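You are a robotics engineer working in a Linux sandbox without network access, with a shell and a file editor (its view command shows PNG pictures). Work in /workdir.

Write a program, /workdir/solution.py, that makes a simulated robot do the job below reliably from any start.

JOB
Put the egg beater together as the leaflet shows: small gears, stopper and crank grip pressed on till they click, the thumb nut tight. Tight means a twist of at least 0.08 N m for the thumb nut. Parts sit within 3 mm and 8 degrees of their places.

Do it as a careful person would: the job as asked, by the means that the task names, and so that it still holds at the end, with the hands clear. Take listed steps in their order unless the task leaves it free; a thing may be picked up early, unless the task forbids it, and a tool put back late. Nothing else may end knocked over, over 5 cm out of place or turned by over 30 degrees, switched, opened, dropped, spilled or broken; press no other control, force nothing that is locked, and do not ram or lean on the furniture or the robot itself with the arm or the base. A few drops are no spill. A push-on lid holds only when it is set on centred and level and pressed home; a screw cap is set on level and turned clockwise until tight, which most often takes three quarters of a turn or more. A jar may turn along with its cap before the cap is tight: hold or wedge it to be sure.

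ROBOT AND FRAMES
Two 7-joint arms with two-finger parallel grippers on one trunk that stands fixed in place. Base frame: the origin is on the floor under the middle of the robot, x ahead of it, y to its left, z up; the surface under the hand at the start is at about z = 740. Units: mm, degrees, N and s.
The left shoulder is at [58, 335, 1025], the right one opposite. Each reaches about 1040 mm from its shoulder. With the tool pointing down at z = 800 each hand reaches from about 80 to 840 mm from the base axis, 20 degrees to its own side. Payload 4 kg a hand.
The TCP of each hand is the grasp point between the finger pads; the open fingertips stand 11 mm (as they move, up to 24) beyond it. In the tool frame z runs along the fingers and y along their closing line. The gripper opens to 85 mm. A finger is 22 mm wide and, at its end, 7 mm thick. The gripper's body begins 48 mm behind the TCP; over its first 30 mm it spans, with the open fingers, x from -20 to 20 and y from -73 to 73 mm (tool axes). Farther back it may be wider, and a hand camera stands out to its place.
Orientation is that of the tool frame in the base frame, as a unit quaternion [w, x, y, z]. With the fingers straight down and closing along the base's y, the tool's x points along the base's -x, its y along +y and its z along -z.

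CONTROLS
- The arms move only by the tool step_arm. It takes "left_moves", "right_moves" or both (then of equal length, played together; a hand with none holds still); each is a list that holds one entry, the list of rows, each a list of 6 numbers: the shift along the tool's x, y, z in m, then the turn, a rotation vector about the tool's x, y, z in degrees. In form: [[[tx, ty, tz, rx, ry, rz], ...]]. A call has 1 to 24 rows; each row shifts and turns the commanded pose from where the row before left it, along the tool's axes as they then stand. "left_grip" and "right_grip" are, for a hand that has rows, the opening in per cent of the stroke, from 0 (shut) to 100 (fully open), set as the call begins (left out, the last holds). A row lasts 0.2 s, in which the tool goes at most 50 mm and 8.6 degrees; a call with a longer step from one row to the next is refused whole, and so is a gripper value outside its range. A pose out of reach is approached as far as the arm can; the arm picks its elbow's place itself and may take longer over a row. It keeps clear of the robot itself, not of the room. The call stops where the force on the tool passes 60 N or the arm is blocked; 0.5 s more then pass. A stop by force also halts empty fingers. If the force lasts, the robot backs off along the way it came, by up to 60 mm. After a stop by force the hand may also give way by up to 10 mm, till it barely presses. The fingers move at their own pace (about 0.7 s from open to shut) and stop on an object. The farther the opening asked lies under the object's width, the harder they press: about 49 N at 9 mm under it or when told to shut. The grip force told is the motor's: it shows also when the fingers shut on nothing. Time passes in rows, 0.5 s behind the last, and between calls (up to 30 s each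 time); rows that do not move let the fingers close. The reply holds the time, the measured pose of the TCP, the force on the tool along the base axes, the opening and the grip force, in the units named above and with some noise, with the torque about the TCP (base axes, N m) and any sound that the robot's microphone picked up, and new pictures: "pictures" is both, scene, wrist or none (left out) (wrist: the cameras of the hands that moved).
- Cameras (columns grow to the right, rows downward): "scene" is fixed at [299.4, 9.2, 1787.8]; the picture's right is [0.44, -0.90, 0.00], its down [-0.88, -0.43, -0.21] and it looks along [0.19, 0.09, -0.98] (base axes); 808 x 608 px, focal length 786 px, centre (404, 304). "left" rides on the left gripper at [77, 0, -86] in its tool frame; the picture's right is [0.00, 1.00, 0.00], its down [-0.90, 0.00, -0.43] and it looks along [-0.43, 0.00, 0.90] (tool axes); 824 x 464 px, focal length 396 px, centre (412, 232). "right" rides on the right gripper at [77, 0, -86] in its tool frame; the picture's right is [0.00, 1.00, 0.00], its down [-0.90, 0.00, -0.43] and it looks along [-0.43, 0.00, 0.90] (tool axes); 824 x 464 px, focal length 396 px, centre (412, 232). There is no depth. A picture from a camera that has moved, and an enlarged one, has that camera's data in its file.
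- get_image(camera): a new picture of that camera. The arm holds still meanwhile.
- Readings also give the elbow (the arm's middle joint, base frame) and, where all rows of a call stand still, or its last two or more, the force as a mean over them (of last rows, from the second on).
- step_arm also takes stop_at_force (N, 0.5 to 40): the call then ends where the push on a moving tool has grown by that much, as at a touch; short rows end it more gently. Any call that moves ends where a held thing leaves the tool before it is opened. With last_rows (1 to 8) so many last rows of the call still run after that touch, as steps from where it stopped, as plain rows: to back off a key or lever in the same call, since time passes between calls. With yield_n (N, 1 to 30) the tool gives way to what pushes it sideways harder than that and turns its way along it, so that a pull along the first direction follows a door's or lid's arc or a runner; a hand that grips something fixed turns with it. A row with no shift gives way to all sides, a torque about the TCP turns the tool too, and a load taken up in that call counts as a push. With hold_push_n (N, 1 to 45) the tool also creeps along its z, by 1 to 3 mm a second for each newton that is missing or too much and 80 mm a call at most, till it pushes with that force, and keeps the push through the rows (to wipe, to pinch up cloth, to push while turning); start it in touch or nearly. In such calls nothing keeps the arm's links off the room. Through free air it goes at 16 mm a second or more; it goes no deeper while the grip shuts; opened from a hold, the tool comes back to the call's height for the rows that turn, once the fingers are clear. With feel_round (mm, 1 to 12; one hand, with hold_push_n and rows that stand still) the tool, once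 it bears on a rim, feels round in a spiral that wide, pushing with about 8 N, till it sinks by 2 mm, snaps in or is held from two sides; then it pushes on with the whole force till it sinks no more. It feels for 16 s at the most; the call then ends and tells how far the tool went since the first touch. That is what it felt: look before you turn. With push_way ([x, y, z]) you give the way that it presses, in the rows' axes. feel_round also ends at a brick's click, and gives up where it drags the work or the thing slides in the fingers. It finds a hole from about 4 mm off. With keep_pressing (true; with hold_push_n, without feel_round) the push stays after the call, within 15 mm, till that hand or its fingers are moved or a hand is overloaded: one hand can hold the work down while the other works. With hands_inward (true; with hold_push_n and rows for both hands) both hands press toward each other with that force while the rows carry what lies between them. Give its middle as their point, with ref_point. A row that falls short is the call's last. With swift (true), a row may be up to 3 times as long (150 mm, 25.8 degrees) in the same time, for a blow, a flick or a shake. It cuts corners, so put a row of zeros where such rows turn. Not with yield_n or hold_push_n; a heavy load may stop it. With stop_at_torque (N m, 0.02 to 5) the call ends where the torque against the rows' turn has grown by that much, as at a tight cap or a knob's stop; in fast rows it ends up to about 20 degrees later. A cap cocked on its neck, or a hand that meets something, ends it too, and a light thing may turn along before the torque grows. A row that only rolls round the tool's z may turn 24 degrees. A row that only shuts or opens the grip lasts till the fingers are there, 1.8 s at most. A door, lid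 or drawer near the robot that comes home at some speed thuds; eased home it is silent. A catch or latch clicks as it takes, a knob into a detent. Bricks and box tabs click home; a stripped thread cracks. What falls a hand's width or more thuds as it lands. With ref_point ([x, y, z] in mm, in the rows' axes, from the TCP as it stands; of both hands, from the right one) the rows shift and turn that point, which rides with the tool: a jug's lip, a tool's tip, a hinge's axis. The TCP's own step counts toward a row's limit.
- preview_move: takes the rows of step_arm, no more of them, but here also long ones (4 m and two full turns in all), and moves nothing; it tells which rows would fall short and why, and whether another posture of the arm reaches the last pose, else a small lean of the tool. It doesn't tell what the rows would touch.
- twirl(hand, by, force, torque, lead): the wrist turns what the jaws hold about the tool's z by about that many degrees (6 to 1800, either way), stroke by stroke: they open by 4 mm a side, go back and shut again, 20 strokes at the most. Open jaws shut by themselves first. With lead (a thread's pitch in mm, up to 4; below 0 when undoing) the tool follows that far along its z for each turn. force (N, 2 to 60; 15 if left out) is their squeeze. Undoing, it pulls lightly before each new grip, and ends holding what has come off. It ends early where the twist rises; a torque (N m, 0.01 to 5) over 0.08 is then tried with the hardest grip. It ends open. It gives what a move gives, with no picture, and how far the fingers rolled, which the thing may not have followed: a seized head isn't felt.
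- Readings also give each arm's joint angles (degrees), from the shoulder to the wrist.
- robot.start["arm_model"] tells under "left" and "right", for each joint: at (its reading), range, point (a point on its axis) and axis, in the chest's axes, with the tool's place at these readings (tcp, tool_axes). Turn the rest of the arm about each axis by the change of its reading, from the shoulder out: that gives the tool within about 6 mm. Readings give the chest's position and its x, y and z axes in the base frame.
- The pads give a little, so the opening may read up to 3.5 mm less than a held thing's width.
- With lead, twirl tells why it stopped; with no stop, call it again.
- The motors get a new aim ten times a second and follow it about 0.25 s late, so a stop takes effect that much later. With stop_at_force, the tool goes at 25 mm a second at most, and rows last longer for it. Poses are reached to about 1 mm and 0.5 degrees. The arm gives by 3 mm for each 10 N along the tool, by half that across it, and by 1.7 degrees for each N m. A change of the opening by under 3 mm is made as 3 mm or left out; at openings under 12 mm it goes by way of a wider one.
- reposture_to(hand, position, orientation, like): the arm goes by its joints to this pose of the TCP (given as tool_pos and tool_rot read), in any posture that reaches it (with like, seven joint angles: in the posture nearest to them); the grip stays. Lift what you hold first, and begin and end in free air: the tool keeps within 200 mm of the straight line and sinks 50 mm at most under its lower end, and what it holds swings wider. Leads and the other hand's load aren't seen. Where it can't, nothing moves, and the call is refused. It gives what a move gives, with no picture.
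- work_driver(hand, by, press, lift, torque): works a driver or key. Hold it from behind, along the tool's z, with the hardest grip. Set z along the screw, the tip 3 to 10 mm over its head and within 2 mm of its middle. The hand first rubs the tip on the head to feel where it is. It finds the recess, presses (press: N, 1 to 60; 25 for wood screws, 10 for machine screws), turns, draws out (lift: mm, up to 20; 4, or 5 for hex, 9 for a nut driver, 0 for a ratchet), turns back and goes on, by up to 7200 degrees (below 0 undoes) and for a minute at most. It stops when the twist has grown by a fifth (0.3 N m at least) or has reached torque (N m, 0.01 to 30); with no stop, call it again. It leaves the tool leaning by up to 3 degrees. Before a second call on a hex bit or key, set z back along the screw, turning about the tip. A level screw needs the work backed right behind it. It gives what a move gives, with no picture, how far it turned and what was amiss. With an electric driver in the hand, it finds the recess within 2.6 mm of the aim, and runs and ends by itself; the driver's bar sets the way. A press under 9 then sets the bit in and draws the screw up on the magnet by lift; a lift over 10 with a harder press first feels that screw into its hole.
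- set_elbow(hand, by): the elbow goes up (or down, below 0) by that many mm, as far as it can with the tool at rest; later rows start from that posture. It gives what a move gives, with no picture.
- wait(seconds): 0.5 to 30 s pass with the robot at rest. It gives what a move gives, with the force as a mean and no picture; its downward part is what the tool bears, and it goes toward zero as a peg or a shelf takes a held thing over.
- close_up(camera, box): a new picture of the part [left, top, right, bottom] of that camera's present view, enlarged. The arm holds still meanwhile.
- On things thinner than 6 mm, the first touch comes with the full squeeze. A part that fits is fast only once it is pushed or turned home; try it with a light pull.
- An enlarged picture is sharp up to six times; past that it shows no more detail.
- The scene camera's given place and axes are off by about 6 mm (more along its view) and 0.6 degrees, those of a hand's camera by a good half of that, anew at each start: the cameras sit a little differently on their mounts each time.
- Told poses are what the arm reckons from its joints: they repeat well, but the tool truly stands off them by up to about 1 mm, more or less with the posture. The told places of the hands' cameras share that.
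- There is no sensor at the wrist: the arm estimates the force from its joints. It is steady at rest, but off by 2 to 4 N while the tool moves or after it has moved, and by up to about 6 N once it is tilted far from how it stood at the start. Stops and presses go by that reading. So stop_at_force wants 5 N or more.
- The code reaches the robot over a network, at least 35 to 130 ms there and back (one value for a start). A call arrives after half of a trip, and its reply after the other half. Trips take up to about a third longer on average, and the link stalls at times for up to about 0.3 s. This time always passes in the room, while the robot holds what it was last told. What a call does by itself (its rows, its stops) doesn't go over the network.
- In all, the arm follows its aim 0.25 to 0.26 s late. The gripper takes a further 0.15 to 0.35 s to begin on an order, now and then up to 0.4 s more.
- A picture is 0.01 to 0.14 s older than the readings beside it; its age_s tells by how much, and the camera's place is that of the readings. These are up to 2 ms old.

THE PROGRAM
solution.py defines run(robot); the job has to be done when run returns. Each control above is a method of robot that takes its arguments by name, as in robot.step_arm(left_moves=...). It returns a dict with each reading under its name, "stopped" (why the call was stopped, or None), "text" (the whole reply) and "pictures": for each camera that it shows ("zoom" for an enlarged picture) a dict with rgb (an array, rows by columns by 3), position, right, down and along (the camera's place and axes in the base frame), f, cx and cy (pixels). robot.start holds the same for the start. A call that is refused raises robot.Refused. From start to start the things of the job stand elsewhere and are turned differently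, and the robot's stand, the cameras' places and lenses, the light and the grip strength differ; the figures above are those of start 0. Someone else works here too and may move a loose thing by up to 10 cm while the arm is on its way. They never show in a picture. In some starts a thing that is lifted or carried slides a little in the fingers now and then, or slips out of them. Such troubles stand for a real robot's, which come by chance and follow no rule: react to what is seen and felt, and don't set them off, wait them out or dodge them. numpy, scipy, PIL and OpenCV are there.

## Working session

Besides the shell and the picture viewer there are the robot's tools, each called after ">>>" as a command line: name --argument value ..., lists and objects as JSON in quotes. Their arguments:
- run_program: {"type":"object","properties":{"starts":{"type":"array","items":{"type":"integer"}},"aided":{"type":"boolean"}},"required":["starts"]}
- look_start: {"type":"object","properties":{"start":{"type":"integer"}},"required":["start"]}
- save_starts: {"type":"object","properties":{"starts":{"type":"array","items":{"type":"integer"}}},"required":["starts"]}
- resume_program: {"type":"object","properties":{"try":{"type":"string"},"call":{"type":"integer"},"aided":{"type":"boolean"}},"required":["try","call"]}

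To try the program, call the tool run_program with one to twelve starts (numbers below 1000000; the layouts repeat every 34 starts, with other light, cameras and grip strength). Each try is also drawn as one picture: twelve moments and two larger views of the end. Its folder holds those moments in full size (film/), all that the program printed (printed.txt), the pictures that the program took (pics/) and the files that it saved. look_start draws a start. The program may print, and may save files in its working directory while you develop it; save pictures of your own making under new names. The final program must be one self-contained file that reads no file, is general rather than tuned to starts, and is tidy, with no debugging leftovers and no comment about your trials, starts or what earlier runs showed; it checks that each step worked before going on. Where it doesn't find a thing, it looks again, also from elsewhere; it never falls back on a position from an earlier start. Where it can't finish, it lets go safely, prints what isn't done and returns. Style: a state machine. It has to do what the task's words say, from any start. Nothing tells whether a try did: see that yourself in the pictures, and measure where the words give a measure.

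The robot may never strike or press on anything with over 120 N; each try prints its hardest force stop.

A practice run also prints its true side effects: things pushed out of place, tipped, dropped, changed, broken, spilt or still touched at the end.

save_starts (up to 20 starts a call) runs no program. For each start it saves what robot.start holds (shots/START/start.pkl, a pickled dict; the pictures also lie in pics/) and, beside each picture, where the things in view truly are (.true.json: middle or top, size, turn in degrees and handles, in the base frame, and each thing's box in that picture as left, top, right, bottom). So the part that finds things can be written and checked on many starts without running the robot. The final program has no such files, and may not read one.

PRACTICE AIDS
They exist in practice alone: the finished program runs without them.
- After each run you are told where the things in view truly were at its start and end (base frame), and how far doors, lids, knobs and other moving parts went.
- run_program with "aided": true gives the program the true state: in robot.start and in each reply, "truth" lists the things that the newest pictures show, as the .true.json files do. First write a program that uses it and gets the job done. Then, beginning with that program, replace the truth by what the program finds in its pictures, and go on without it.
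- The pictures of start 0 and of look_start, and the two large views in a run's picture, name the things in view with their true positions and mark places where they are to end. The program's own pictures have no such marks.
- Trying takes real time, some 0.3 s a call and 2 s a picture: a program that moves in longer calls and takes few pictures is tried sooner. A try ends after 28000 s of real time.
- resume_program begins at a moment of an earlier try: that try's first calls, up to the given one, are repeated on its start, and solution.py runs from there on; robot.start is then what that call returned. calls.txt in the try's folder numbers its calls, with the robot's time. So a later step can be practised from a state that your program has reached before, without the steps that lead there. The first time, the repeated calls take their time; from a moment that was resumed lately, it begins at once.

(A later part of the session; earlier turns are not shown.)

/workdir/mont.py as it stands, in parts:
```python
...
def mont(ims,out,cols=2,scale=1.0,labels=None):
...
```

>>> run_program --starts '[311,317,322,333,334,335,336,337,338,339]'

```text
start 311: the program ran to its end; ended at 1538 s after 918 calls; force stops 0; side effects: none; picture: runs/046_start311/film.png
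truly, at the start (base frame, mm): beater tub middle [454.0, 125.0, 788.0], turned -178.0 degrees; gear deck middle [589.0, 399.0, 774.0], turned -121.0 degrees; whisk head middle [610.0, -249.0, 786.0], turned -113.0 degrees; whisk head middle [508.0, -176.0, 767.0], turned -75.0 degrees; crank wheel middle [309.0, 202.0, 761.0], turned -98.0 degrees; steel collar middle [494.0, 263.0, 751.0], turned -122.0 degrees; small gear middle [573.0, -22.0, 754.0], turned 141.0 degrees; small gear middle [621.0, 141.0, 754.0], turned -106.0 degrees; thumb nut middle [450.0, -68.0, 756.0], turned -87.0 degrees; crank grip middle [635.0, -8.0, 758.0], turned 107.0 degrees; filler stopper middle [676.0, -70.0, 752.0], turned 89.0 degrees; whisk stand middle [590.0, -136.0, 782.0], turned -91.0 degrees; egg beater board middle [493.0, 100.0, 744.0], turned -91.0 degrees; red napkin middle [556.0, -472.0, 756.0], its own corners [[517.0, -500.0, 741.0], [461.0, -435.0, 741.0], [537.0, -376.0, 750.0], [666.0, -562.0, 741.0]], 27% lying open; egg beater leaflet middle [838.0, 49.0, 873.0], turned -88.0 degrees
truly, at the end (base frame, mm): beater tub middle [456.0, 122.0, 788.0], turned -179.0 degrees; gear deck middle [456.0, 123.0, 848.0], turned 1.0 degrees; whisk head middle [412.0, 122.0, 810.0], turned 139.0 degrees; whisk head middle [499.0, 123.0, 810.0], turned 9.0 degrees; crank wheel middle [473.0, 123.0, 854.0], turned 0.0 degrees; steel collar middle [455.0, 122.0, 860.0], turned 8.0 degrees; small gear middle [412.0, 122.0, 843.0], turned -116.0 degrees; small gear middle [499.0, 123.0, 843.0], turned -103.0 degrees; thumb nut middle [456.0, 123.0, 873.0], turned -88.0 degrees; crank grip middle [513.0, 123.0, 874.0], turned -148.0 degrees; filler stopper middle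 [525.0, 83.0, 837.0], turned -163.0 degrees; egg bread half middle [380.0, -665.0, 748.0], turned -86.0 degrees; red napkin middle [556.0, -472.0, 756.0], its own corners [[517.0, -500.0, 741.0], [461.0, -435.0, 741.0], [537.0, -376.0, 750.0], [666.0, -562.0, 741.0]], 27% lying open; egg bread half middle [468.0, -665.0, 748.0], turned -93.0 degrees; egg bread half middle [556.0, -665.0, 748.0], turned -88.0 degrees; egg carrier middle [575.0, 675.0, 770.0], turned -90.0 degrees
The egg beater is put together.

start 317: the program ran to its end; ended at 1397 s after 889 calls; force stops 0; side effects: none; picture: runs/046_start317/film.png
truly, at the start (base frame, mm): beater tub middle [746.0, -98.0, 788.0], turned -89.0 degrees; gear deck middle [699.0, 89.0, 774.0], turned 94.0 degrees; whisk head middle [505.0, -246.0, 767.0], turned 114.0 degrees; whisk head middle [578.0, -87.0, 767.0], turned -122.0 degrees; crank wheel middle [526.0, 204.0, 764.0], turned -31.0 degrees; steel collar middle [641.0, -145.0, 751.0], turned 79.0 degrees; small gear middle [744.0, -453.0, 754.0], turned -25.0 degrees; small gear middle [785.0, -338.0, 752.0], turned -169.0 degrees; thumb nut middle [564.0, -344.0, 756.0], turned 21.0 degrees; crank grip middle [551.0, -288.0, 758.0], turned -81.0 degrees; filler stopper middle [416.0, 34.0, 749.0], turned -21.0 degrees; egg beater board middle [605.0, -91.0, 744.0], turned -89.0 degrees; whisk stand middle [709.0, -324.0, 782.0], turned -89.0 degrees
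truly, at the end (base frame, mm): beater tub middle [747.0, -97.0, 788.0], turned -90.0 degrees; gear deck middle [747.0, -97.0, 848.0], turned -91.0 degrees; whisk head middle [747.0, -52.0, 810.0], turned 102.0 degrees; whisk head middle [747.0, -141.0, 810.0], turned 139.0 degrees; crank wheel middle [746.0, -114.0, 854.0], turned -91.0 degrees; steel collar middle [747.0, -96.0, 860.0], turned 90.0 degrees; small gear middle [747.0, -52.0, 843.0], turned 104.0 degrees; small gear middle [747.0, -141.0, 843.0], turned -106.0 degrees; thumb nut middle [747.0, -97.0, 873.0], turned 166.0 degrees; crank grip middle [746.0, -154.0, 874.0], turned -157.0 degrees; filler stopper middle [706.0, -165.0, 837.0], turned 169.0 degrees; red napkin middle [656.0, -622.0, 756.0], its own corners [[617.0, -650.0, 741.0], [561.0, -584.0, 741.0], [637.0, -526.0, 750.0], [766.0, -711.0, 741.0]], 27% lying open; egg bread half middle [480.0, -815.0, 748.0], turned -86.0 degrees
The egg beater is put together.

start 322: the program ran to its end; ended at 1481 s after 925 calls; force stops 0; side effects: none; picture: runs/046_start322/film.png
truly, at the start (base frame, mm): beater tub middle [645.0, -129.0, 788.0], turned -89.0 degrees; gear deck middle [729.0, 165.0, 774.0], turned -91.0 degrees; whisk head middle [742.0, -194.0, 767.0], turned -127.0 degrees; whisk head middle [829.0, -327.0, 776.0], turned 72.0 degrees; crank wheel middle [468.0, 97.0, 764.0], turned 33.0 degrees; steel collar middle [605.0, 120.0, 751.0], turned -105.0 degrees; small gear middle [605.0, 21.0, 754.0], turned -163.0 degrees; small gear middle [635.0, -451.0, 754.0], turned -124.0 degrees; thumb nut middle [558.0, -400.0, 756.0], turned 52.0 degrees; crank grip middle [540.0, -63.0, 758.0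], turned -33.0 degrees; filler stopper middle [522.0, -225.0, 757.0], turned -49.0 degrees; whisk stand middle [719.0, -363.0, 782.0], turned -89.0 degrees; egg beater board middle [615.0, -130.0, 744.0], turned -89.0 degrees; red napkin middle [656.0, -672.0, 756.0], its own corners [[617.0, -700.0, 741.0], [561.0, -635.0, 741.0], [637.0, -576.0, 750.0], [766.0, -762.0, 741.0]], 27% lying open
truly, at the end (base frame, mm): beater tub middle [645.0, -129.0, 788.0], turned -90.0 degrees; gear deck middle [645.0, -128.0, 848.0], turned -90.0 degrees; whisk head middle [646.0, -172.0, 810.0], turned 146.0 degrees; whisk head middle [645.0, -84.0, 810.0], turned -111.0 degrees; crank wheel middle [645.0, -146.0, 854.0], turned -90.0 degrees; small gear middle [646.0, -172.0, 843.0], turned -135.0 degrees; small gear middle [645.0, -84.0, 843.0], turned 164.0 degrees; thumb nut middle [645.0, -128.0, 873.0], turned -52.0 degrees; crank grip middle [645.0, -185.0, 874.0], turned 134.0 degrees; filler stopper middle [605.0, -197.0, 837.0], turned -50.0 degrees; egg carrier middle [675.0, 475.0, 770.0], turned -90.0 degrees; red napkin middle [656.0, -672.0, 756.0], its own corners [[617.0, -700.0, 741.0], [561.0, -635.0, 741.0], [637.0, -576.0, 750.0], [766.0, -762.0, 741.0]], 27% lying open
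Setback at 'second whisk in its hole': the right arm was stopped in row 6 (right hand): the held thing left the tool; the commanded pose is now the measured one.
Setback at 'second whisk in its hole': the whisk cannot be taken as it lies.
The egg beater is put together.

start 333: the program ran to its end; ended at 1337 s after 834 calls; force stops 0; side effects: none; picture: runs/046_start333/film.png
truly, at the start (base frame, mm): beater tub middle [626.0, -63.0, 788.0], turned 87.0 degrees; gear deck middle [661.0, 256.0, 774.0], turned 20.0 degrees; whisk head middle [624.0, -282.0, 767.0], turned -107.0 degrees; whisk head middle [777.0, -93.0, 765.0], turned -145.0 degrees; crank wheel middle [476.0, 269.0, 764.0], turned -172.0 degrees; steel collar middle [418.0, -16.0, 743.0], turned 154.0 degrees; small gear middle [463.0, 74.0, 754.0], turned -86.0 degrees; small gear middle [760.0, 10.0, 754.0], turned -140.0 degrees; thumb nut middle [588.0, 126.0, 756.0], turned 91.0 degrees; crank grip middle [408.0, -208.0, 750.0], turned -158.0 degrees; filler stopper middle [496.0, -199.0, 757.0], turned 83.0 degrees; egg beater board middle [610.0, -43.0, 744.0], turned -90.0 degrees; whisk stand middle [710.0, -277.0, 782.0], turned -90.0 degrees
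truly, at the end (base frame, mm): beater tub middle [628.0, -60.0, 788.0], turned 87.0 degrees; gear deck middle [628.0, -59.0, 848.0], turned -94.0 degrees; whisk head middle [631.0, -16.0, 810.0], turned -26.0 degrees; whisk head middle [626.0, -103.0, 810.0], turned 84.0 degrees; crank wheel middle [627.0, -77.0, 854.0], turned -93.0 degrees; steel collar middle [629.0, -59.0, 860.0], turned -140.0 degrees; small gear middle [631.0, -16.0, 843.0], turned -49.0 degrees; small gear middle [626.0, -103.0, 843.0], turned -112.0 degrees; thumb nut middle [628.0, -59.0, 873.0], turned 41.0 degrees; crank grip middle [625.0, -117.0, 874.0], turned 178.0 degrees; filler stopper middle [584.0, -126.0, 837.0], turned 74.0 degrees; egg bread half middle [480.0, -715.0, 748.0], turned -86.0 degrees; red napkin middle [656.0, -522.0, 756.0], its own corners [[617.0, -550.0, 741.0], [561.0, -484.0, 741.0], [637.0, -426.0, 750.0], [766.0, -611.0, 741.0]], 27% lying open; egg bread half middle [568.0, -715.0, 748.0], turned -93.0 degrees; egg carrier middle [675.0, 625.0, 770.0], turned -90.0 degrees
The egg beater is put together.

start 334: the program ran to its end; ended at 1323 s after 837 calls; force stops 0; side effects: none; picture: runs/046_start334/film.png
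truly, at the start (base frame, mm): beater tub middle [692.0, -30.0, 788.0], turned -87.0 degrees; gear deck middle [658.0, 153.0, 774.0], turned -6.0 degrees; whisk head middle [554.0, -244.0, 767.0], turned 148.0 degrees; whisk head middle [496.0, -376.0, 767.0], turned 117.0 degrees; crank wheel middle [417.0, 134.0, 764.0], turned -92.0 degrees; steel collar middle [484.0, -232.0, 751.0], turned -119.0 degrees; small gear middle [404.0, -185.0, 754.0], turned 164.0 degrees; small gear middle [690.0, -479.0, 752.0], turned -123.0 degrees; thumb nut middle [562.0, -64.0, 756.0], turned 120.0 degrees; crank grip middle [609.0, -234.0, 758.0], turned -11.0 degrees; filler stopper middle [744.0, -200.0, 750.0], turned -85.0 degrees; whisk stand middle [666.0, -342.0, 782.0], turned -89.0 degrees; egg beater board middle [560.0, -110.0, 744.0], turned -89.0 degrees
truly, at the end (base frame, mm): beater tub middle [697.0, -28.0, 788.0], turned -88.0 degrees; gear deck middle [697.0, -27.0, 848.0], turned -88.0 degrees; whisk head middle [698.0, -71.0, 810.0], turned 145.0 degrees; whisk head middle [695.0, 17.0, 810.0], turned 136.0 degrees; crank wheel middle [698.0, -45.0, 854.0], turned -87.0 degrees; steel collar middle [697.0, -27.0, 860.0], turned 80.0 degrees; small gear middle [698.0, -71.0, 843.0], turned 14.0 degrees; small gear middle [695.0, 17.0, 843.0], turned 46.0 degrees; thumb nut middle [697.0, -27.0, 873.0], turned 162.0 degrees; crank grip middle [700.0, -85.0, 874.0], turned 148.0 degrees; filler stopper middle [659.0, -98.0, 837.0], turned -84.0 degrees; red napkin middle [606.0, -622.0, 756.0], its own corners [[567.0, -650.0, 741.0], [511.0, -584.0, 741.0], [587.0, -526.0, 750.0], [716.0, -712.0, 741.0]], 27% lying open; egg carrier middle [625.0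, 525.0, 770.0], turned -90.0 degrees; egg bread half middle [430.0, -815.0, 748.0], turned -86.0 degrees; whisk stand middle [666.0, -342.0, 782.0], turned -89.0 degrees
The egg beater is put together.

start 335: the program ran to its end; ended at 1330 s after 821 calls; force stops 0; side effects: none; picture: runs/046_start335/film.png
truly, at the start (base frame, mm): beater tub middle [523.0, 54.0, 788.0], turned -91.0 degrees; gear deck middle [587.0, 272.0, 774.0], turned 9.0 degrees; whisk head middle [366.0, -50.0, 767.0], turned -10.0 degrees; whisk head middle [397.0, -232.0, 767.0], turned -71.0 degrees; crank wheel middle [315.0, 313.0, 761.0], turned 101.0 degrees; steel collar middle [341.0, -112.0, 751.0], turned 9.0 degrees; small gear middle [661.0, -167.0, 753.0], turned -54.0 degrees; small gear middle [315.0, 15.0, 751.0], turned -18.0 degrees; thumb nut middle [693.0, 3.0, 748.0], turned -180.0 degrees; crank grip middle [360.0, 94.0, 758.0], turned -179.0 degrees; filler stopper middle [608.0, 95.0, 757.0], turned 98.0 degrees; whisk stand middle [587.0, -182.0, 782.0], turned -91.0 degrees; egg beater board middle [493.0, 55.0, 744.0], turned -91.0 degrees; egg beater leaflet middle [833.0, 122.0, 873.0], turned -86.0 degrees; egg carrier middle [575.0, 675.0, 770.0], turned -90.0 degrees
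truly, at the end (base frame, mm): beater tub middle [525.0, 54.0, 788.0], turned -92.0 degrees; gear deck middle [525.0, 55.0, 848.0], turned -93.0 degrees; whisk head middle [524.0, 10.0, 810.0], turned 128.0 degrees; whisk head middle [527.0, 98.0, 810.0], turned 18.0 degrees; crank wheel middle [524.0, 37.0, 854.0], turned -93.0 degrees; steel collar middle [525.0, 55.0, 860.0], turned 41.0 degrees; small gear middle [527.0, 98.0, 843.0], turned 12.0 degrees; small gear middle [524.0, 10.0, 843.0], turned 73.0 degrees; thumb nut middle [525.0, 55.0, 873.0], turned -127.0 degrees; crank grip middle [522.0, -3.0, 874.0], turned -147.0 degrees; filler stopper middle [482.0, -12.0, 837.0], turned -96.0 degrees; egg bread half middle [380.0, -665.0, 748.0], turned -86.0 degrees; red napkin middle [556.0, -472.0, 756.0], its own corners [[517.0, -500.0, 741.0], [461.0, -435.0, 741.0], [537.0, -376.0, 750.0], [666.0, -562.0, 741.0]], 27% lying open; egg bread half middle [468.0, -665.0, 748.0], turned -93.0 degrees; egg bread half middle [556.0, -665.0, 748.0], turned -88.0 degrees; egg carrier middle [575.0, 675.0, 770.0], turned -90.0 degrees
The egg beater is put together.

start 336: the program ran to its end; ended at 1180 s after 747 calls; force stops 0; side effects: none; picture: runs/046_start336/film.png
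truly, at the start (base frame, mm): beater tub middle [478.0, 22.0, 788.0], turned 65.0 degrees; gear deck middle [666.0, 252.0, 774.0], turned 96.0 degrees; whisk head middle [412.0, -240.0, 767.0], turned -109.0 degrees; whisk head middle [616.0, -373.0, 786.0], turned -126.0 degrees; crank wheel middle [505.0, 286.0, 764.0], turned -30.0 degrees; steel collar middle [729.0, 97.0, 751.0], turned -61.0 degrees; small gear middle [695.0, -99.0, 754.0], turned 37.0 degrees; small gear middle [518.0, -298.0, 754.0], turned 24.0 degrees; thumb nut middle [449.0, -322.0, 756.0], turned -6.0 degrees; crank grip middle [702.0, 33.0, 758.0], turned 11.0 degrees; filler stopper middle [429.0, -162.0, 757.0], turned -122.0 degrees; whisk stand middle [645.0, -269.0, 782.0], turned -93.0 degrees; egg beater board middle [557.0, -29.0, 744.0], turned -93.0 degrees; red napkin middle [606.0, -572.0, 756.0], its own corners [[567.0, -600.0, 741.0], [511.0, -534.0, 741.0], [587.0, -476.0, 750.0], [716.0, -662.0, 741.0]], 27% lying open
truly, at the end (base frame, mm): beater tub middle [479.0, 19.0, 788.0], turned 64.0 degrees; gear deck middle [479.0, 19.0, 848.0], turned 63.0 degrees; whisk head middle [500.0, 59.0, 810.0], turned 72.0 degrees; whisk head middle [459.0, -21.0, 810.0], turned -154.0 degrees; crank wheel middle [487.0, 35.0, 854.0], turned 63.0 degrees; steel collar middle [479.0, 19.0, 860.0], turned -99.0 degrees; small gear middle [500.0, 59.0, 843.0], turned 50.0 degrees; small gear middle [459.0, -21.0, 843.0], turned 72.0 degrees; thumb nut middle [479.0, 19.0, 873.0], turned 63.0 degrees; crank grip middle [505.0, 70.0, 874.0], turned 145.0 degrees; filler stopper middle [546.0, 63.0, 837.0], turned 45.0 degrees; red napkin middle [606.0, -572.0, 756.0], its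 own corners [[567.0, -600.0, 741.0], [511.0, -534.0, 741.0], [587.0, -476.0, 750.0], [716.0, -662.0, 741.0]], 27% lying open; egg bread half middle [430.0, -765.0, 748.0], turned -86.0 degrees; egg bread half middle [518.0, -765.0, 748.0], turned -93.0 degrees
The egg beater is put together.

start 337: the program ran to its end; ended at 1707 s after 1019 calls; force stops 0; side effects: none; picture: runs/046_start337/film.png
truly, at the start (base frame, mm): beater tub middle [429.0, 54.0, 788.0], turned -91.0 degrees; gear deck middle [508.0, 281.0, 774.0], turned 99.0 degrees; whisk head middle [526.0, -78.0, 786.0], turned -3.0 degrees; whisk head middle [560.0, -200.0, 765.0], turned -139.0 degrees; crank wheel middle [332.0, 218.0, 764.0], turned 166.0 degrees; steel collar middle [245.0, 51.0, 751.0], turned 161.0 degrees; small gear middle [520.0, 18.0, 754.0], turned -152.0 degrees; small gear middle [261.0, -7.0, 754.0], turned 64.0 degrees; thumb nut middle [366.0, -220.0, 756.0], turned 65.0 degrees; crank grip middle [598.0, -28.0, 750.0], turned -38.0 degrees; filler stopper middle [315.0, -39.0, 757.0], turned 179.0 degrees; whisk stand middle [495.0, -182.0, 782.0], turned -91.0 degrees; egg beater board middle [399.0, 55.0, 744.0], turned -91.0 degrees; egg beater leaflet middle [744.0, 101.0, 873.0], turned -97.0 degrees; red napkin middle [456.0, -472.0, 756.0], its own corners [[417.0, -500.0, 741.0], [361.0, -435.0, 741.0], [437.0, -376.0, 750.0], [566.0, -562.0, 741.0]], 27% lying open
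truly, at the end (base frame, mm): beater tub middle [434.0, 55.0, 788.0], turned -94.0 degrees; gear deck middle [434.0, 56.0, 848.0], turned -94.0 degrees; whisk head middle [431.0, 12.0, 810.0], turned -92.0 degrees; whisk head middle [437.0, 100.0, 810.0], turned 40.0 degrees; crank wheel middle [433.0, 38.0, 854.0], turned -94.0 degrees; steel collar middle [434.0, 57.0, 860.0], turned -134.0 degrees; small gear middle [431.0, 12.0, 843.0], turned -47.0 degrees; small gear middle [437.0, 100.0, 843.0], turned -18.0 degrees; thumb nut middle [434.0, 56.0, 873.0], turned -35.0 degrees; crank grip middle [430.0, -1.0, 874.0], turned -174.0 degrees; filler stopper middle [389.0, -10.0, 837.0], turned -175.0 degrees; red napkin middle [456.0, -472.0, 756.0], its own corners [[417.0, -500.0, 741.0], [361.0, -435.0, 741.0], [437.0, -376.0, 750.0], [566.0, -562.0, 741.0]], 27% lying open; egg bread half middle [368.0, -665.0, 748.0], turned -93.0 degrees; egg bread half middle [456.0, -665.0, 748.0], turned -88.0 degrees; egg carrier middle [475.0, 675.0, 770.0], turned -90.0 degrees; egg bread half middle [280.0, -665.0, 748.0], turned -86.0 degrees
Setback at 'second whisk in its hole': the whisk is not where it was.
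Setback at 'second whisk in its hole': the right arm was stopped in row 8 (right hand): the held thing left the tool; the commanded pose is now the measured one.
Setback at 'second whisk in its hole': no loose whisk is to be seen.
The egg beater is put together.

start 338: the program ran to its end; ended at 1331 s after 849 calls; force stops 0; side effects: none; picture: runs/046_start338/film.png
truly, at the start (base frame, mm): beater tub middle [593.0, -41.0, 788.0], turned -175.0 degrees; gear deck middle [678.0, 139.0, 774.0], turned -95.0 degrees; whisk head middle [751.0, -146.0, 764.0], turned 78.0 degrees; whisk head middle [561.0, -235.0, 767.0], turned 139.0 degrees; crank wheel middle [523.0, 128.0, 764.0], turned -87.0 degrees; steel collar middle [607.0, -203.0, 751.0], turned 66.0 degrees; small gear middle [381.0, -208.0, 753.0], turned -104.0 degrees; small gear middle [731.0, -311.0, 753.0], turned 164.0 degrees; thumb nut middle [368.0, -24.0, 748.0], turned -114.0 degrees; crank grip middle [458.0, 47.0, 758.0], turned 146.0 degrees; filler stopper middle [449.0, -206.0, 757.0], turned -149.0 degrees; whisk stand middle [657.0, -338.0, 782.0], turned -89.0 degrees; egg beater board middle [554.0, -105.0, 744.0], turned -89.0 degrees; red napkin middle [606.0, -672.0, 756.0], its own corners [[567.0, -700.0, 741.0], [511.0, -634.0, 741.0], [587.0, -576.0, 750.0], [716.0, -762.0, 741.0]], 27% lying open
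truly, at the end (base frame, mm): beater tub middle [595.0, -39.0, 788.0], turned -176.0 degrees; gear deck middle [595.0, -39.0, 848.0], turned -177.0 degrees; whisk head middle [638.0, -35.0, 810.0], turned -12.0 degrees; whisk head middle [550.0, -41.0, 810.0], turned 108.0 degrees; crank wheel middle [577.0, -39.0, 854.0], turned -178.0 degrees; steel collar middle [595.0, -39.0, 860.0], turned -129.0 degrees; small gear middle [550.0, -41.0, 843.0], turned 52.0 degrees; small gear middle [638.0, -35.0, 843.0], turned 169.0 degrees; thumb nut middle [595.0, -39.0, 873.0], turned 66.0 degrees; crank grip middle [538.0, -41.0, 874.0], turned -180.0 degrees; filler stopper middle [524.0, -2.0, 837.0], turned 148.0 degrees; egg carrier middle [625.0, 475.0, 770.0], turned -90.0 degrees; red napkin middle [606.0, -672.0, 756.0], its own corners [[567.0, -700.0, 741.0], [511.0, -634.0, 741.0], [587.0, -576.0, 750.0], [716.0, -762.0, 741.0]], 27% lying open; egg carrier middle [625.0, 665.0, 770.0], turned -90.0 degrees; whisk stand middle [658.0, -338.0, 782.0], turned -89.0 degrees
The egg beater is put together.

start 339: the program ran to its end; ended at 1297 s after 841 calls; force stops 0; side effects: none; picture: runs/046_start339/film.png
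truly, at the start (base frame, mm): beater tub middle [599.0, -82.0, 788.0], turned -91.0 degrees; gear deck middle [656.0, 203.0, 774.0], turned -68.0 degrees; whisk head middle [740.0, -105.0, 763.0], turned 63.0 degrees; whisk head middle [481.0, -296.0, 767.0], turned -167.0 degrees; crank wheel middle [467.0, 238.0, 764.0], turned -117.0 degrees; steel collar middle [687.0, -118.0, 751.0], turned -52.0 degrees; small gear middle [742.0, -363.0, 752.0], turned 60.0 degrees; small gear middle [406.0, -62.0, 754.0], turned -80.0 degrees; thumb nut middle [509.0, -113.0, 756.0], turned -73.0 degrees; crank grip middle [481.0, -184.0, 758.0], turned 154.0 degrees; filler stopper middle [588.0, -319.0, 757.0], turned 107.0 degrees; egg beater board middle [569.0, -82.0, 744.0], turned -91.0 degrees; whisk stand middle [667.0, -318.0, 782.0], turned -91.0 degrees
truly, at the end (base frame, mm): beater tub middle [599.0, -82.0, 788.0], turned -90.0 degrees; gear deck middle [600.0, -82.0, 848.0], turned -90.0 degrees; whisk head middle [600.0, -126.0, 810.0], turned 39.0 degrees; whisk head middle [598.0, -43.0, 790.0], turned -5.0 degrees; crank wheel middle [467.0, 238.0, 764.0], turned -117.0 degrees; steel collar middle [687.0, -118.0, 751.0], turned -52.0 degrees; small gear middle [742.0, -363.0, 752.0], turned 60.0 degrees; small gear middle [406.0, -62.0, 754.0], turned -80.0 degrees; thumb nut middle [509.0, -113.0, 756.0], turned -73.0 degrees; crank grip middle [481.0, -184.0, 758.0], turned 154.0 degrees; filler stopper middle [588.0, -319.0, 757.0], turned 107.0 degrees; red napkin middle [606.0, -622.0, 756.0], its own corners [[567.0, -650.0, 741.0], [511.0, -584.0, 741.0], [587.0, -526.0, 750.0], [716.0, -712.0, 741.0]], 27% lying open; egg carrier middle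 [625.0, 525.0, 770.0], turned -90.0 degrees; egg bread half middle [430.0, -815.0, 748.0], turned -86.0 degrees
Setback at 'second whisk in its hole': the left arm was stopped in row 1 (left hand): the held thing left the tool; the commanded pose is now the measured one.
Setback at 'second whisk in its hole': the whisk cannot be taken as it lies.
Setback at 'second whisk in its hole': no loose whisk is to be seen.
Setback at 'second whisk in its hole': no loose whisk is to be seen.
Setback at 'second whisk in its hole': the whisk is not where it was.
Setback at 'second whisk in its hole': the whisk cannot be taken as it lies.
Setback at 'second whisk in its hole': no loose whisk is to be seen.
Setback at 'second whisk in its hole': the whisk cannot be taken as it lies.
Setback at 'second whisk in its hole': the whisk cannot be taken as it lies.
Not done: second whisk in its hole; first small gear pressed on; second small gear pressed on; stopper pressed in; crank wheel on the post; collar on the post; thumb nut tight; crank grip pressed on. The last trouble: the whisk cannot be taken as it lies.
```

```bash
cd /workdir && cmp solution.py v/final_2.py && echo same; ls runs | tail -15; ls runs/046_start339; cat /tmp/ends.py; tail -30 runs/046_start339/printed.txt
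```

```text
same
045_start258
045_start259
045_start260
045_start261
045_start262
046_start311
046_start317
046_start322
046_start333
046_start334
046_start335
046_start336
046_start337
046_start338
046_start339
calls.txt
film
film.png
pics
printed.txt
solution.py
import sys,glob,json,numpy as np,cv2
sys.path.insert(0,'/workdir'); from mont import mont
run=int(sys.argv[1]); ends=eval(sys.argv[2]); ims=[]; labels=[]
for s,(x,y) in ends.items():
    d=f'/workdir/runs/{run:03d}_start{s}'
    f=sorted(glob.glob(d+'/pics/*.png'),key=lambda p:int(p.split('/')[-1].split('_')[0]))[-1]
    c=json.load(open(f[:-3]+'json')); im=cv2.imread(f)[...,::-1]
    R=np.array([c['right'],c['down'],c['along']]); P=np.array(c['position'])
    def pr(p): q=R@(np.array(p)-P); return np.array([c['cx'],c['cy']])+c['f']*q[:2]/q[2]
    m=pr((x,y,850)); up=pr((x,y,870))-m; a=np.degrees(np.arctan2(up[0],-up[1]))
    M=cv2.getRotationMatrix2D(tuple(map(float,m)),a,1.5); M[:,2]+=np.array([200,130])-m
    ims.append(cv2.warpAffine(np.ascontiguousarray(im),M,(400,290),flags=cv2.INTER_CUBIC)); labels.append(s)
mont(ims,'/workdir/v/a.png',4,1.0,labels)
Setback at 'second whisk in its hole': the left arm was stopped in row 1 (left hand): the held thing left the tool; the commanded pose is now the measured one.
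Setback at 'second whisk in its hole': the whisk cannot be taken as it lies.
Setback at 'second whisk in its hole': no loose whisk is to be seen.
Setback at 'second whisk in its hole': no loose whisk is to be seen.
Setback at 'second whisk in its hole': the whisk is not where it was.
Setback at 'second whisk in its hole': the whisk cannot be taken as it lies.
Setback at 'second whisk in its hole': no loose whisk is to be seen.
Setback at 'second whisk in its hole': the whisk cannot be taken as it lies.
Setback at 'second whisk in its hole': the whisk cannot be taken as it lies.
Not done: second whisk in its hole; first small gear pressed on; second small gear pressed on; stopper pressed in; crank wheel on the post; collar on the post; thumb nut tight; crank grip pressed on. The last trouble: the whisk cannot be taken as it lies.
```

View /workdir/runs/046_start339/film.png

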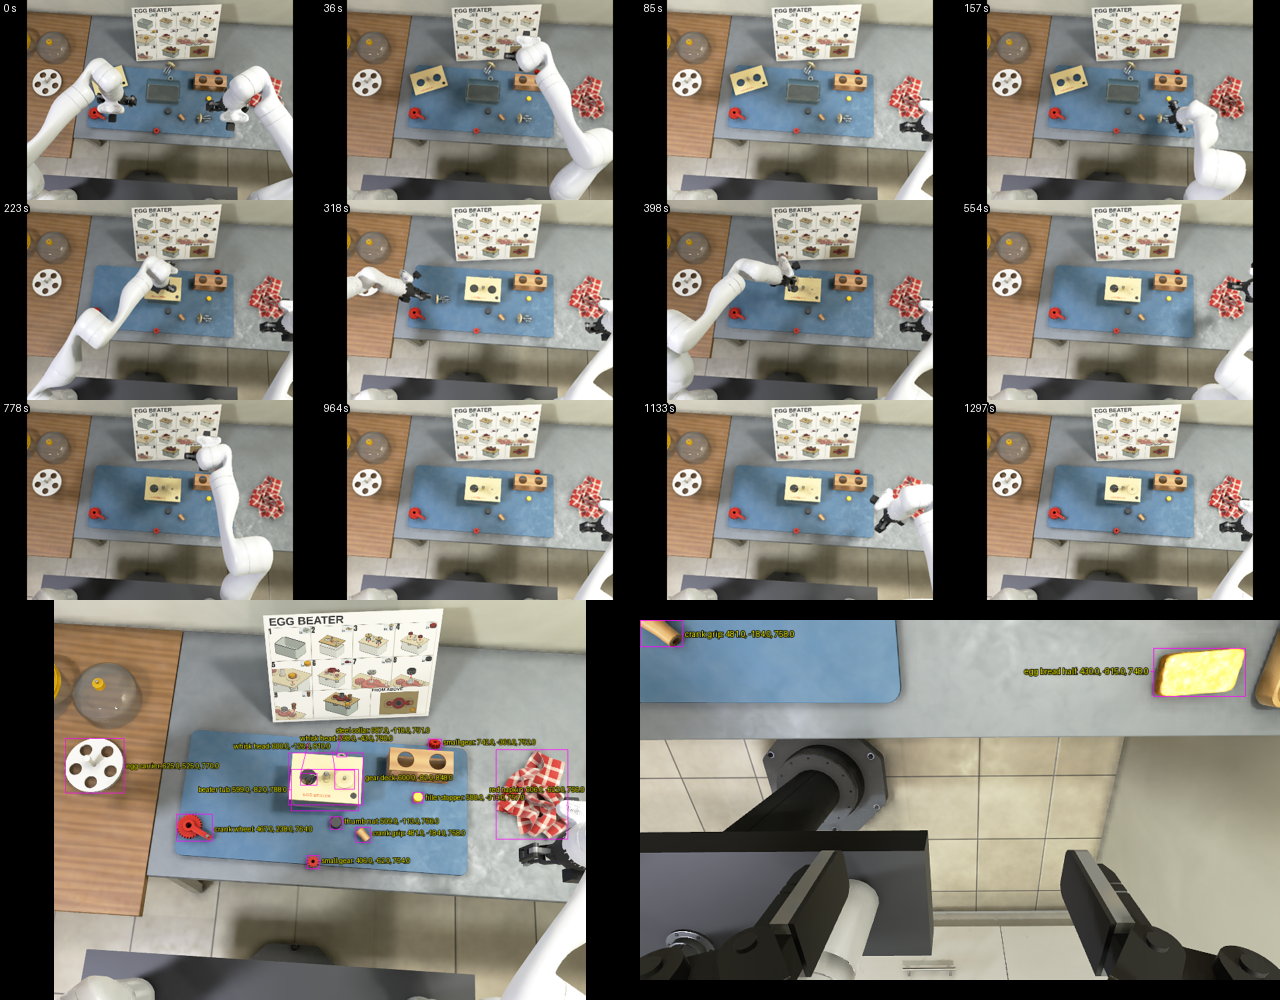

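```bash
cd /workdir && ls runs/046_start339/pics | grep png | tr '\n' ' '; echo; wc -l runs/046_start339/calls.txt; cut -c1-200 runs/046_start339/calls.txt | awk 'NR>=1' | sed -n 150,330p
```

```text
000_left.png 000_right.png 000_scene.png 009_left.png 012_left.png 016_left.png 019_left.png 022_left.png 029_right.png 032_right.png 036_right.png 040_right.png 044_right.png 047_right.png 051_right.png 054_right.png 060_right.png 064_right.png 071_left.png 075_left.png 078_left.png 082_left.png 085_left.png 091_left.png 094_left.png 098_zoom.png 101_zoom.png 107_zoom.png 111_zoom.png 114_zoom.png 117_zoom.png 121_zoom.png 124_zoom.png 127_zoom.png 131_zoom.png 134_zoom.png 140_zoom.png 146_zoom.png 149_zoom.png 154_left.png 157_zoom.png 165_zoom.png 180_right.png 183_right.png 186_right.png 190_right.png 193_zoom.png 196_zoom.png 200_zoom.png 208_zoom.png 220_zoom.png 223_zoom.png 226_zoom.png 229_zoom.png 235_zoom.png 242_zoom.png 243_left.png 262_right.png 265_right.png 268_zoom.png 271_zoom.png 278_zoom.png 288_zoom.png 289_left.png 298_right.png 301_right.png 305_zoom.png 308_zoom.png 313_left.png 316_left.png 319_left.png 325_right.png 328_right.png 331_right.png 334_zoom.png 337_zoom.png 341_zoom.png 344_zoom.png 349_right.png 354_right.png 361_left.png 364_left.png 367_left.png 372_right.png 375_right.png 378_right.png 382_zoom.png 385_zoom.png 390_left.png 393_left.png 396_left.png 401_right.png 405_right.png 408_right.png 413_zoom.png 416_zoom.png 419_left.png 423_left.png 426_left.png 431_right.png 434_right.png 437_right.png 440_right.png 444_right.png 447_zoom.png 450_zoom.png 455_left.png 458_left.png 461_left.png 466_right.png 469_right.png 473_right.png 478_left.png 481_left.png 484_left.png 489_right.png 492_right.png 495_right.png 499_zoom.png 502_zoom.png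 508_left.png 511_left.png 514_left.png 519_right.png 522_right.png 525_right.png 529_right.png 532_right.png 535_zoom.png 538_zoom.png 543_left.png 546_left.png 549_left.png 554_right.png 557_right.png 561_right.png 564_zoom.png 567_zoom.png 572_left.png 575_left.png 578_left.png 583_right.png 587_right.png 590_right.png 593_zoom.png 596_zoom.png 599_zoom.png 602_zoom.png 605_zoom.png 608_zoom.png 614_right.png 619_right.png 626_left.png 629_left.png 632_left.png 638_right.png 641_right.png 644_right.png 648_zoom.png 651_zoom.png 654_zoom.png 657_zoom.png 662_right.png 665_right.png 672_left.png 675_left.png 678_left.png 684_right.png 687_right.png 690_right.png 695_zoom.png 698_zoom.png 703_zoom.png 706_zoom.png 711_left.png 715_left.png 718_left.png 723_right.png 726_right.png 729_right.png 732_zoom.png 735_zoom.png 740_left.png 743_left.png 746_left.png 752_right.png 755_right.png 758_right.png 761_zoom.png 764_zoom.png 769_right.png 774_right.png 777_zoom.png 780_zoom.png 789_left.png 792_left.png 795_left.png 800_right.png 803_right.png 806_right.png 809_zoom.png 812_zoom.png 815_zoom.png 818_zoom.png 823_right.png 826_right.png 834_left.png 837_left.png 840_left.png 845_right.png 848_right.png 851_right.png 856_zoom.png 859_zoom.png 862_left.png 865_left.png 868_left.png 873_right.png 876_right.png 880_right.png 883_zoom.png 886_zoom.png 889_zoom.png 892_zoom.png 
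841 runs/046_start339/calls.txt
150 234.1 s step_arm
151 234.3 s preview_move
152 238.7 s step_arm
153 238.8 s preview_move
154 242.3 s step_arm
155 242.3 s get_image
156 242.6 s preview_move
157 246.0 s step_arm
158 246.0 s get_image
159 246.8 s preview_move
160 249.0 s step_arm
161 249.1 s get_image
162 249.4 s preview_move
163 252.7 s step_arm
164 252.8 s get_image
165 253.5 s preview_move
166 255.3 s step_arm
167 255.3 s close_up
168 255.6 s preview_move
169 258.9 s step_arm
170 259.0 s close_up
171 263.0 s preview_move
172 268.2 s step_arm
173 268.3 s close_up
174 269.3 s step_arm
175 271.5 s step_arm
176 272.2 s step_arm
177 273.4 s step_arm
178 274.9 s step_arm
179 275.0 s preview_move
180 280.2 s step_arm
181 280.2 s close_up
182 285.5 s step_arm
183 287.2 s step_arm
184 289.2 s step_arm
185 290.4 s step_arm
186 291.9 s step_arm
187 292.2 s preview_move
188 296.3 s step_arm
189 296.4 s preview_move
190 300.6 s step_arm
191 300.6 s close_up
192 300.9 s preview_move
193 303.6 s step_arm
194 303.7 s close_up
195 305.3 s preview_move
196 306.7 s step_arm
197 306.8 s close_up
198 307.0 s preview_move
199 309.8 s step_arm
200 309.8 s close_up
201 311.9 s preview_move
202 311.9 s preview_move
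203 318.3 s step_arm
204 320.8 s step_arm
205 320.8 s close_up
206 321.9 s step_arm
207 324.0 s step_arm
208 325.4 s step_arm
209 326.9 s step_arm
210 327.0 s preview_move
211 332.3 s step_arm
212 332.4 s close_up
213 334.1 s get_image
214 334.9 s step_arm
215 335.7 s step_arm
216 336.4 s step_arm
217 341.0 s step_arm
218 341.7 s step_arm
219 342.5 s step_arm
220 343.3 s step_arm
221 345.8 s step_arm
222 347.4 s step_arm
223 348.9 s step_arm
224 349.2 s preview_move
225 349.3 s preview_move
226 354.6 s step_arm
227 357.2 s step_arm
228 357.3 s preview_move
229 361.8 s step_arm
230 361.9 s get_image
231 362.2 s preview_move
232 365.5 s step_arm
233 365.6 s get_image
234 366.8 s preview_move
235 368.8 s step_arm
236 368.8 s close_up
237 369.1 s preview_move
238 371.9 s step_arm
239 372.0 s close_up
240 374.2 s preview_move
241 376.9 s step_arm
242 377.0 s preview_move
243 382.5 s step_arm
244 385.4 s step_arm
245 385.4 s close_up
246 386.6 s step_arm
247 388.7 s step_arm
248 389.5 s step_arm
249 390.8 s step_arm
250 392.4 s step_arm
251 392.5 s preview_move
252 397.8 s step_arm
253 399.0 s step_arm
254 399.1 s close_up
255 400.5 s get_image
256 401.5 s step_arm
257 402.4 s step_arm
258 403.5 s step_arm
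259 405.2 s step_arm
260 405.5 s preview_move
261 409.6 s step_arm
262 409.7 s preview_move
263 413.0 s step_arm
264 413.1 s get_image
265 413.4 s preview_move
266 415.9 s step_arm
267 416.0 s get_image
268 416.8 s preview_move
269 419.3 s step_arm
270 419.4 s close_up
271 419.7 s preview_move
272 422.2 s step_arm
273 422.3 s close_up
274 425.1 s preview_move
275 429.1 s step_arm
276 429.2 s preview_move
277 434.3 s step_arm
278 434.3 s get_image
279 434.7 s preview_move
280 436.8 s step_arm
281 436.9 s get_image
282 437.0 s preview_move
283 439.3 s step_arm
284 439.4 s get_image
285 439.6 s preview_move
286 443.9 s step_arm
287 443.9 s preview_move
288 447.1 s step_arm
289 447.1 s get_image
290 447.3 s preview_move
291 449.4 s step_arm
292 449.5 s get_image
293 449.6 s preview_move
294 452.1 s step_arm
295 452.2 s get_image
296 459.2 s preview_move
297 461.3 s step_arm
298 461.4 s close_up
299 461.7 s preview_move
300 465.7 s step_arm
301 465.7 s close_up
302 467.9 s preview_move
303 469.6 s step_arm
304 469.7 s close_up
305 470.0 s preview_move
306 475.4 s step_arm
307 475.4 s close_up
308 478.2 s step_arm
309 479.7 s step_arm
310 480.0 s preview_move
311 481.8 s step_arm
312 481.8 s get_image
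313 482.1 s preview_move
314 482.2 s preview_move
315 487.5 s step_arm
316 490.9 s step_arm
317 490.9 s get_image
318 491.5 s preview_move
319 496.9 s step_arm
320 498.2 s step_arm
321 498.3 s preview_move
322 501.3 s step_arm
323 501.3 s get_image
324 501.5 s preview_move
325 503.8 s step_arm
326 503.8 s get_image
327 504.0 s preview_move
328 506.5 s step_arm
329 506.5 s get_image
330 506.7 s preview_move
```

```bash
cd /workdir && python3 /tmp/ends.py 46 "{311:(456,123),317:(747,-97),322:(645,-128),333:(628,-59),334:(697,-27),335:(525,55),336:(479,19),337:(434,56),338:(595,-39),339:(600,-82)}"; cat mont.py
```

```text
import sys,pickle,numpy as np
from PIL import Image,ImageDraw
def mont(ims,out,cols=2,scale=1.0,labels=None):
    ims=[Image.fromarray(i) if isinstance(i,np.ndarray) else i for i in ims]
    w=int(max(i.width for i in ims)*scale);h=int(max(i.height for i in ims)*scale)
    W=Image.new('RGB',(w*cols,h*((len(ims)+cols-1)//cols)))
    for k,i in enumerate(ims):
        if scale!=1: i=i.resize((int(i.width*scale),int(i.height*scale)),Image.LANCZOS)
        i=i.convert('RGB')
        if labels: ImageDraw.Draw(i).text((4,4),str(labels[k]),fill=(255,255,0))
        W.paste(i,((k%cols)*w,(k//cols)*h))
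    W.save(out)
if __name__=='__main__':
    S=pickle.load(open(sys.argv[1],'rb'))
    names=sys.argv[3:] or list(S)
    mont([S[n]['rgb'] for n in names],sys.argv[2],labels=names)
```

View /workdir/v/a.png

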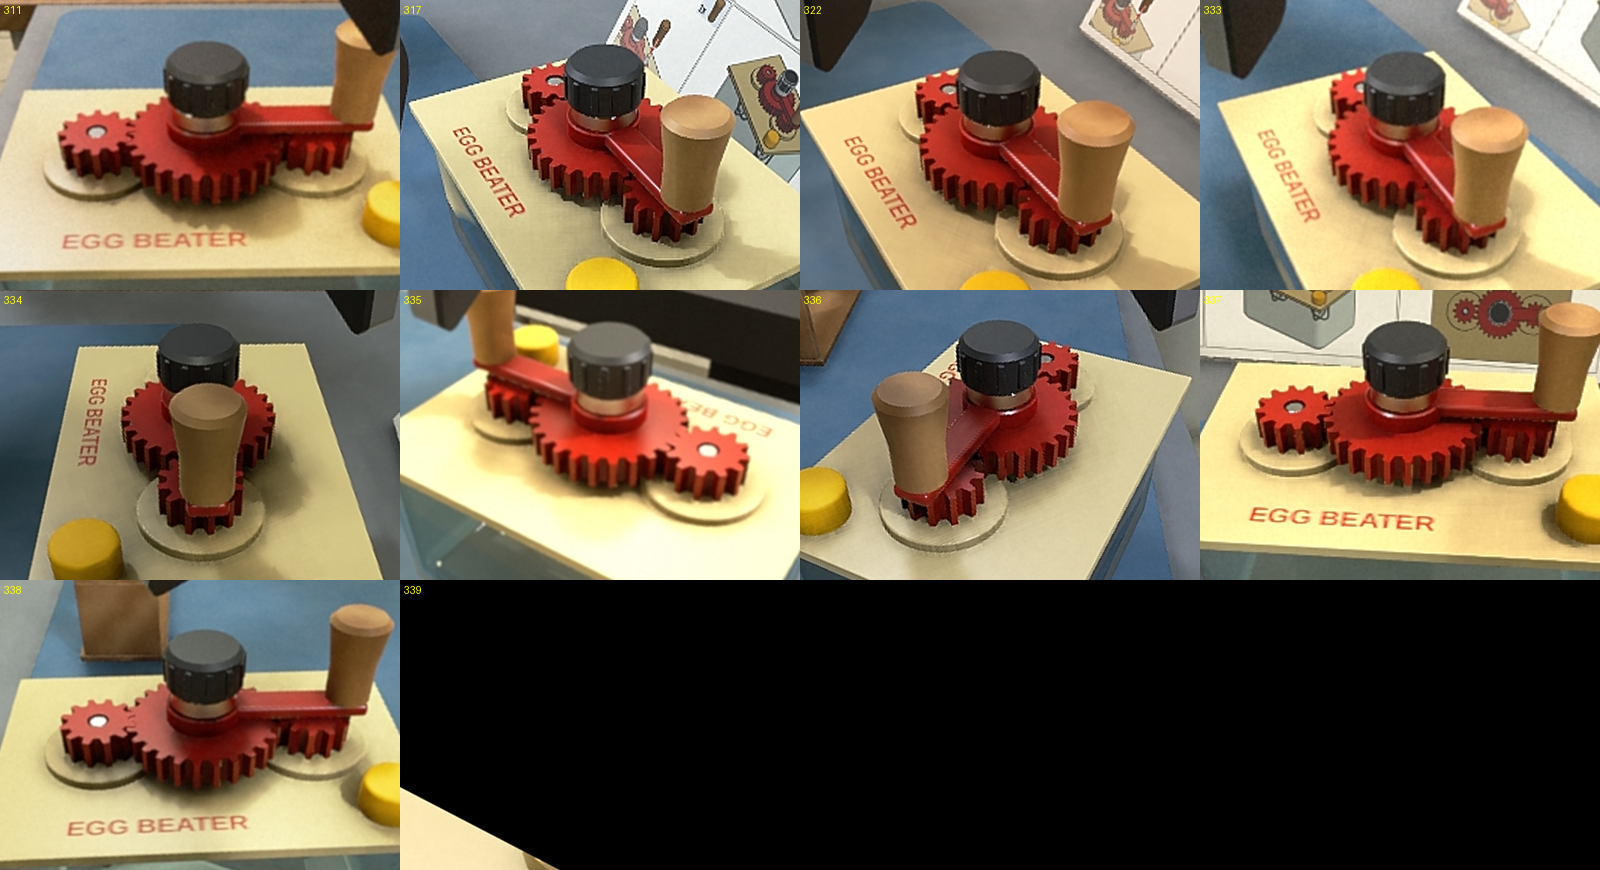

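```bash
cd /workdir && P=runs/046_start339/pics; python3 - <<'E'
import sys; sys.path.insert(0,'/workdir')
from mont import mont
from PIL import Image
P='/workdir/runs/046_start339/pics/'
n=['235_zoom','242_zoom','243_left','268_zoom','271_zoom','278_zoom','288_zoom','289_left','305_zoom','308_zoom','334_zoom','337_zoom']
ims=[]
for k in n:
    i=Image.open(P+k+'.png').convert('RGB'); i.thumbnail((520,390)); ims.append(i)
mont(ims,'/workdir/v/b.png',3,1.0,n)
E
sed -n 330,420p runs/046_start339/calls.txt | tr '\n' ';'; head -5 runs/046_start339/calls.txt; cat $P/288_zoom.json
```

```text
330 506.7 s preview_move;331 510.0 s step_arm;332 510.1 s preview_move;333 512.1 s step_arm;334 512.1 s get_image;335 512.3 s preview_move;336 514.4 s step_arm;337 514.5 s get_image;338 514.6 s preview_move;339 517.1 s step_arm;340 517.2 s get_image;341 523.0 s preview_move;342 525.7 s step_arm;343 525.8 s close_up;344 526.1 s preview_move;345 529.6 s step_arm;346 529.7 s close_up;347 532.0 s preview_move;348 536.1 s step_arm;349 536.2 s preview_move;350 539.7 s step_arm;351 539.8 s get_image;352 539.9 s preview_move;353 542.8 s step_arm;354 542.9 s get_image;355 543.0 s preview_move;356 545.5 s step_arm;357 545.6 s get_image;358 545.7 s preview_move;359 549.5 s step_arm;360 549.6 s preview_move;361 551.7 s step_arm;362 551.7 s get_image;363 551.9 s preview_move;364 554.1 s step_arm;365 554.2 s get_image;366 554.3 s preview_move;367 556.9 s step_arm;368 556.9 s get_image;369 566.3 s preview_move;370 569.4 s step_arm;371 569.5 s preview_move;372 572.4 s step_arm;373 572.5 s close_up;374 572.7 s preview_move;375 576.1 s step_arm;376 576.2 s close_up;377 578.1 s preview_move;378 582.2 s step_arm;379 582.3 s get_image;380 582.4 s preview_move;381 585.3 s step_arm;382 585.4 s get_image;383 585.5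 s preview_move;384 588.6 s step_arm;385 588.7 s get_image;386 588.9 s preview_move;387 592.8 s step_arm;388 592.9 s preview_move;389 595.5 s step_arm;390 595.5 s get_image;391 595.6 s preview_move;392 597.8 s step_arm;393 597.9 s get_image;394 598.0 s preview_move;395 600.5 s step_arm;396 600.5 s get_image;397 612.8 s preview_move;398 614.5 s step_arm;399 614.6 s get_image;400 614.9 s preview_move;401 617.5 s step_arm;402 617.5 s get_image;403 618.6 s preview_move;404 621.2 s step_arm;405 621.3 s close_up;406 621.6 s preview_move;407 624.1 s step_arm;408 624.2 s close_up;409 627.1 s preview_move;410 631.2 s step_arm;411 631.3 s preview_move;412 634.9 s step_arm;413 634.9 s get_image;414 635.0 s preview_move;415 637.0 s step_arm;416 637.0 s get_image;417 637.1 s preview_move;418 639.3 s step_arm;419 639.4 s get_image;420 639.5 s preview_move;1 0.2 s preview_move
2 5.5 s step_arm
3 7.1 s step_arm
4 7.2 s preview_move
5 12.5 s step_arm
{"position": [607.7, -51.9, 1049.9], "right": [-0.8674, -0.4977, 0.0012], "down": [-0.4961, 0.8646, -0.0806], "along": [0.0392, -0.0705, -0.9968], "f": 741.1, "cx": 410.1, "cy": 90.6, "age_s": 0.035}
```

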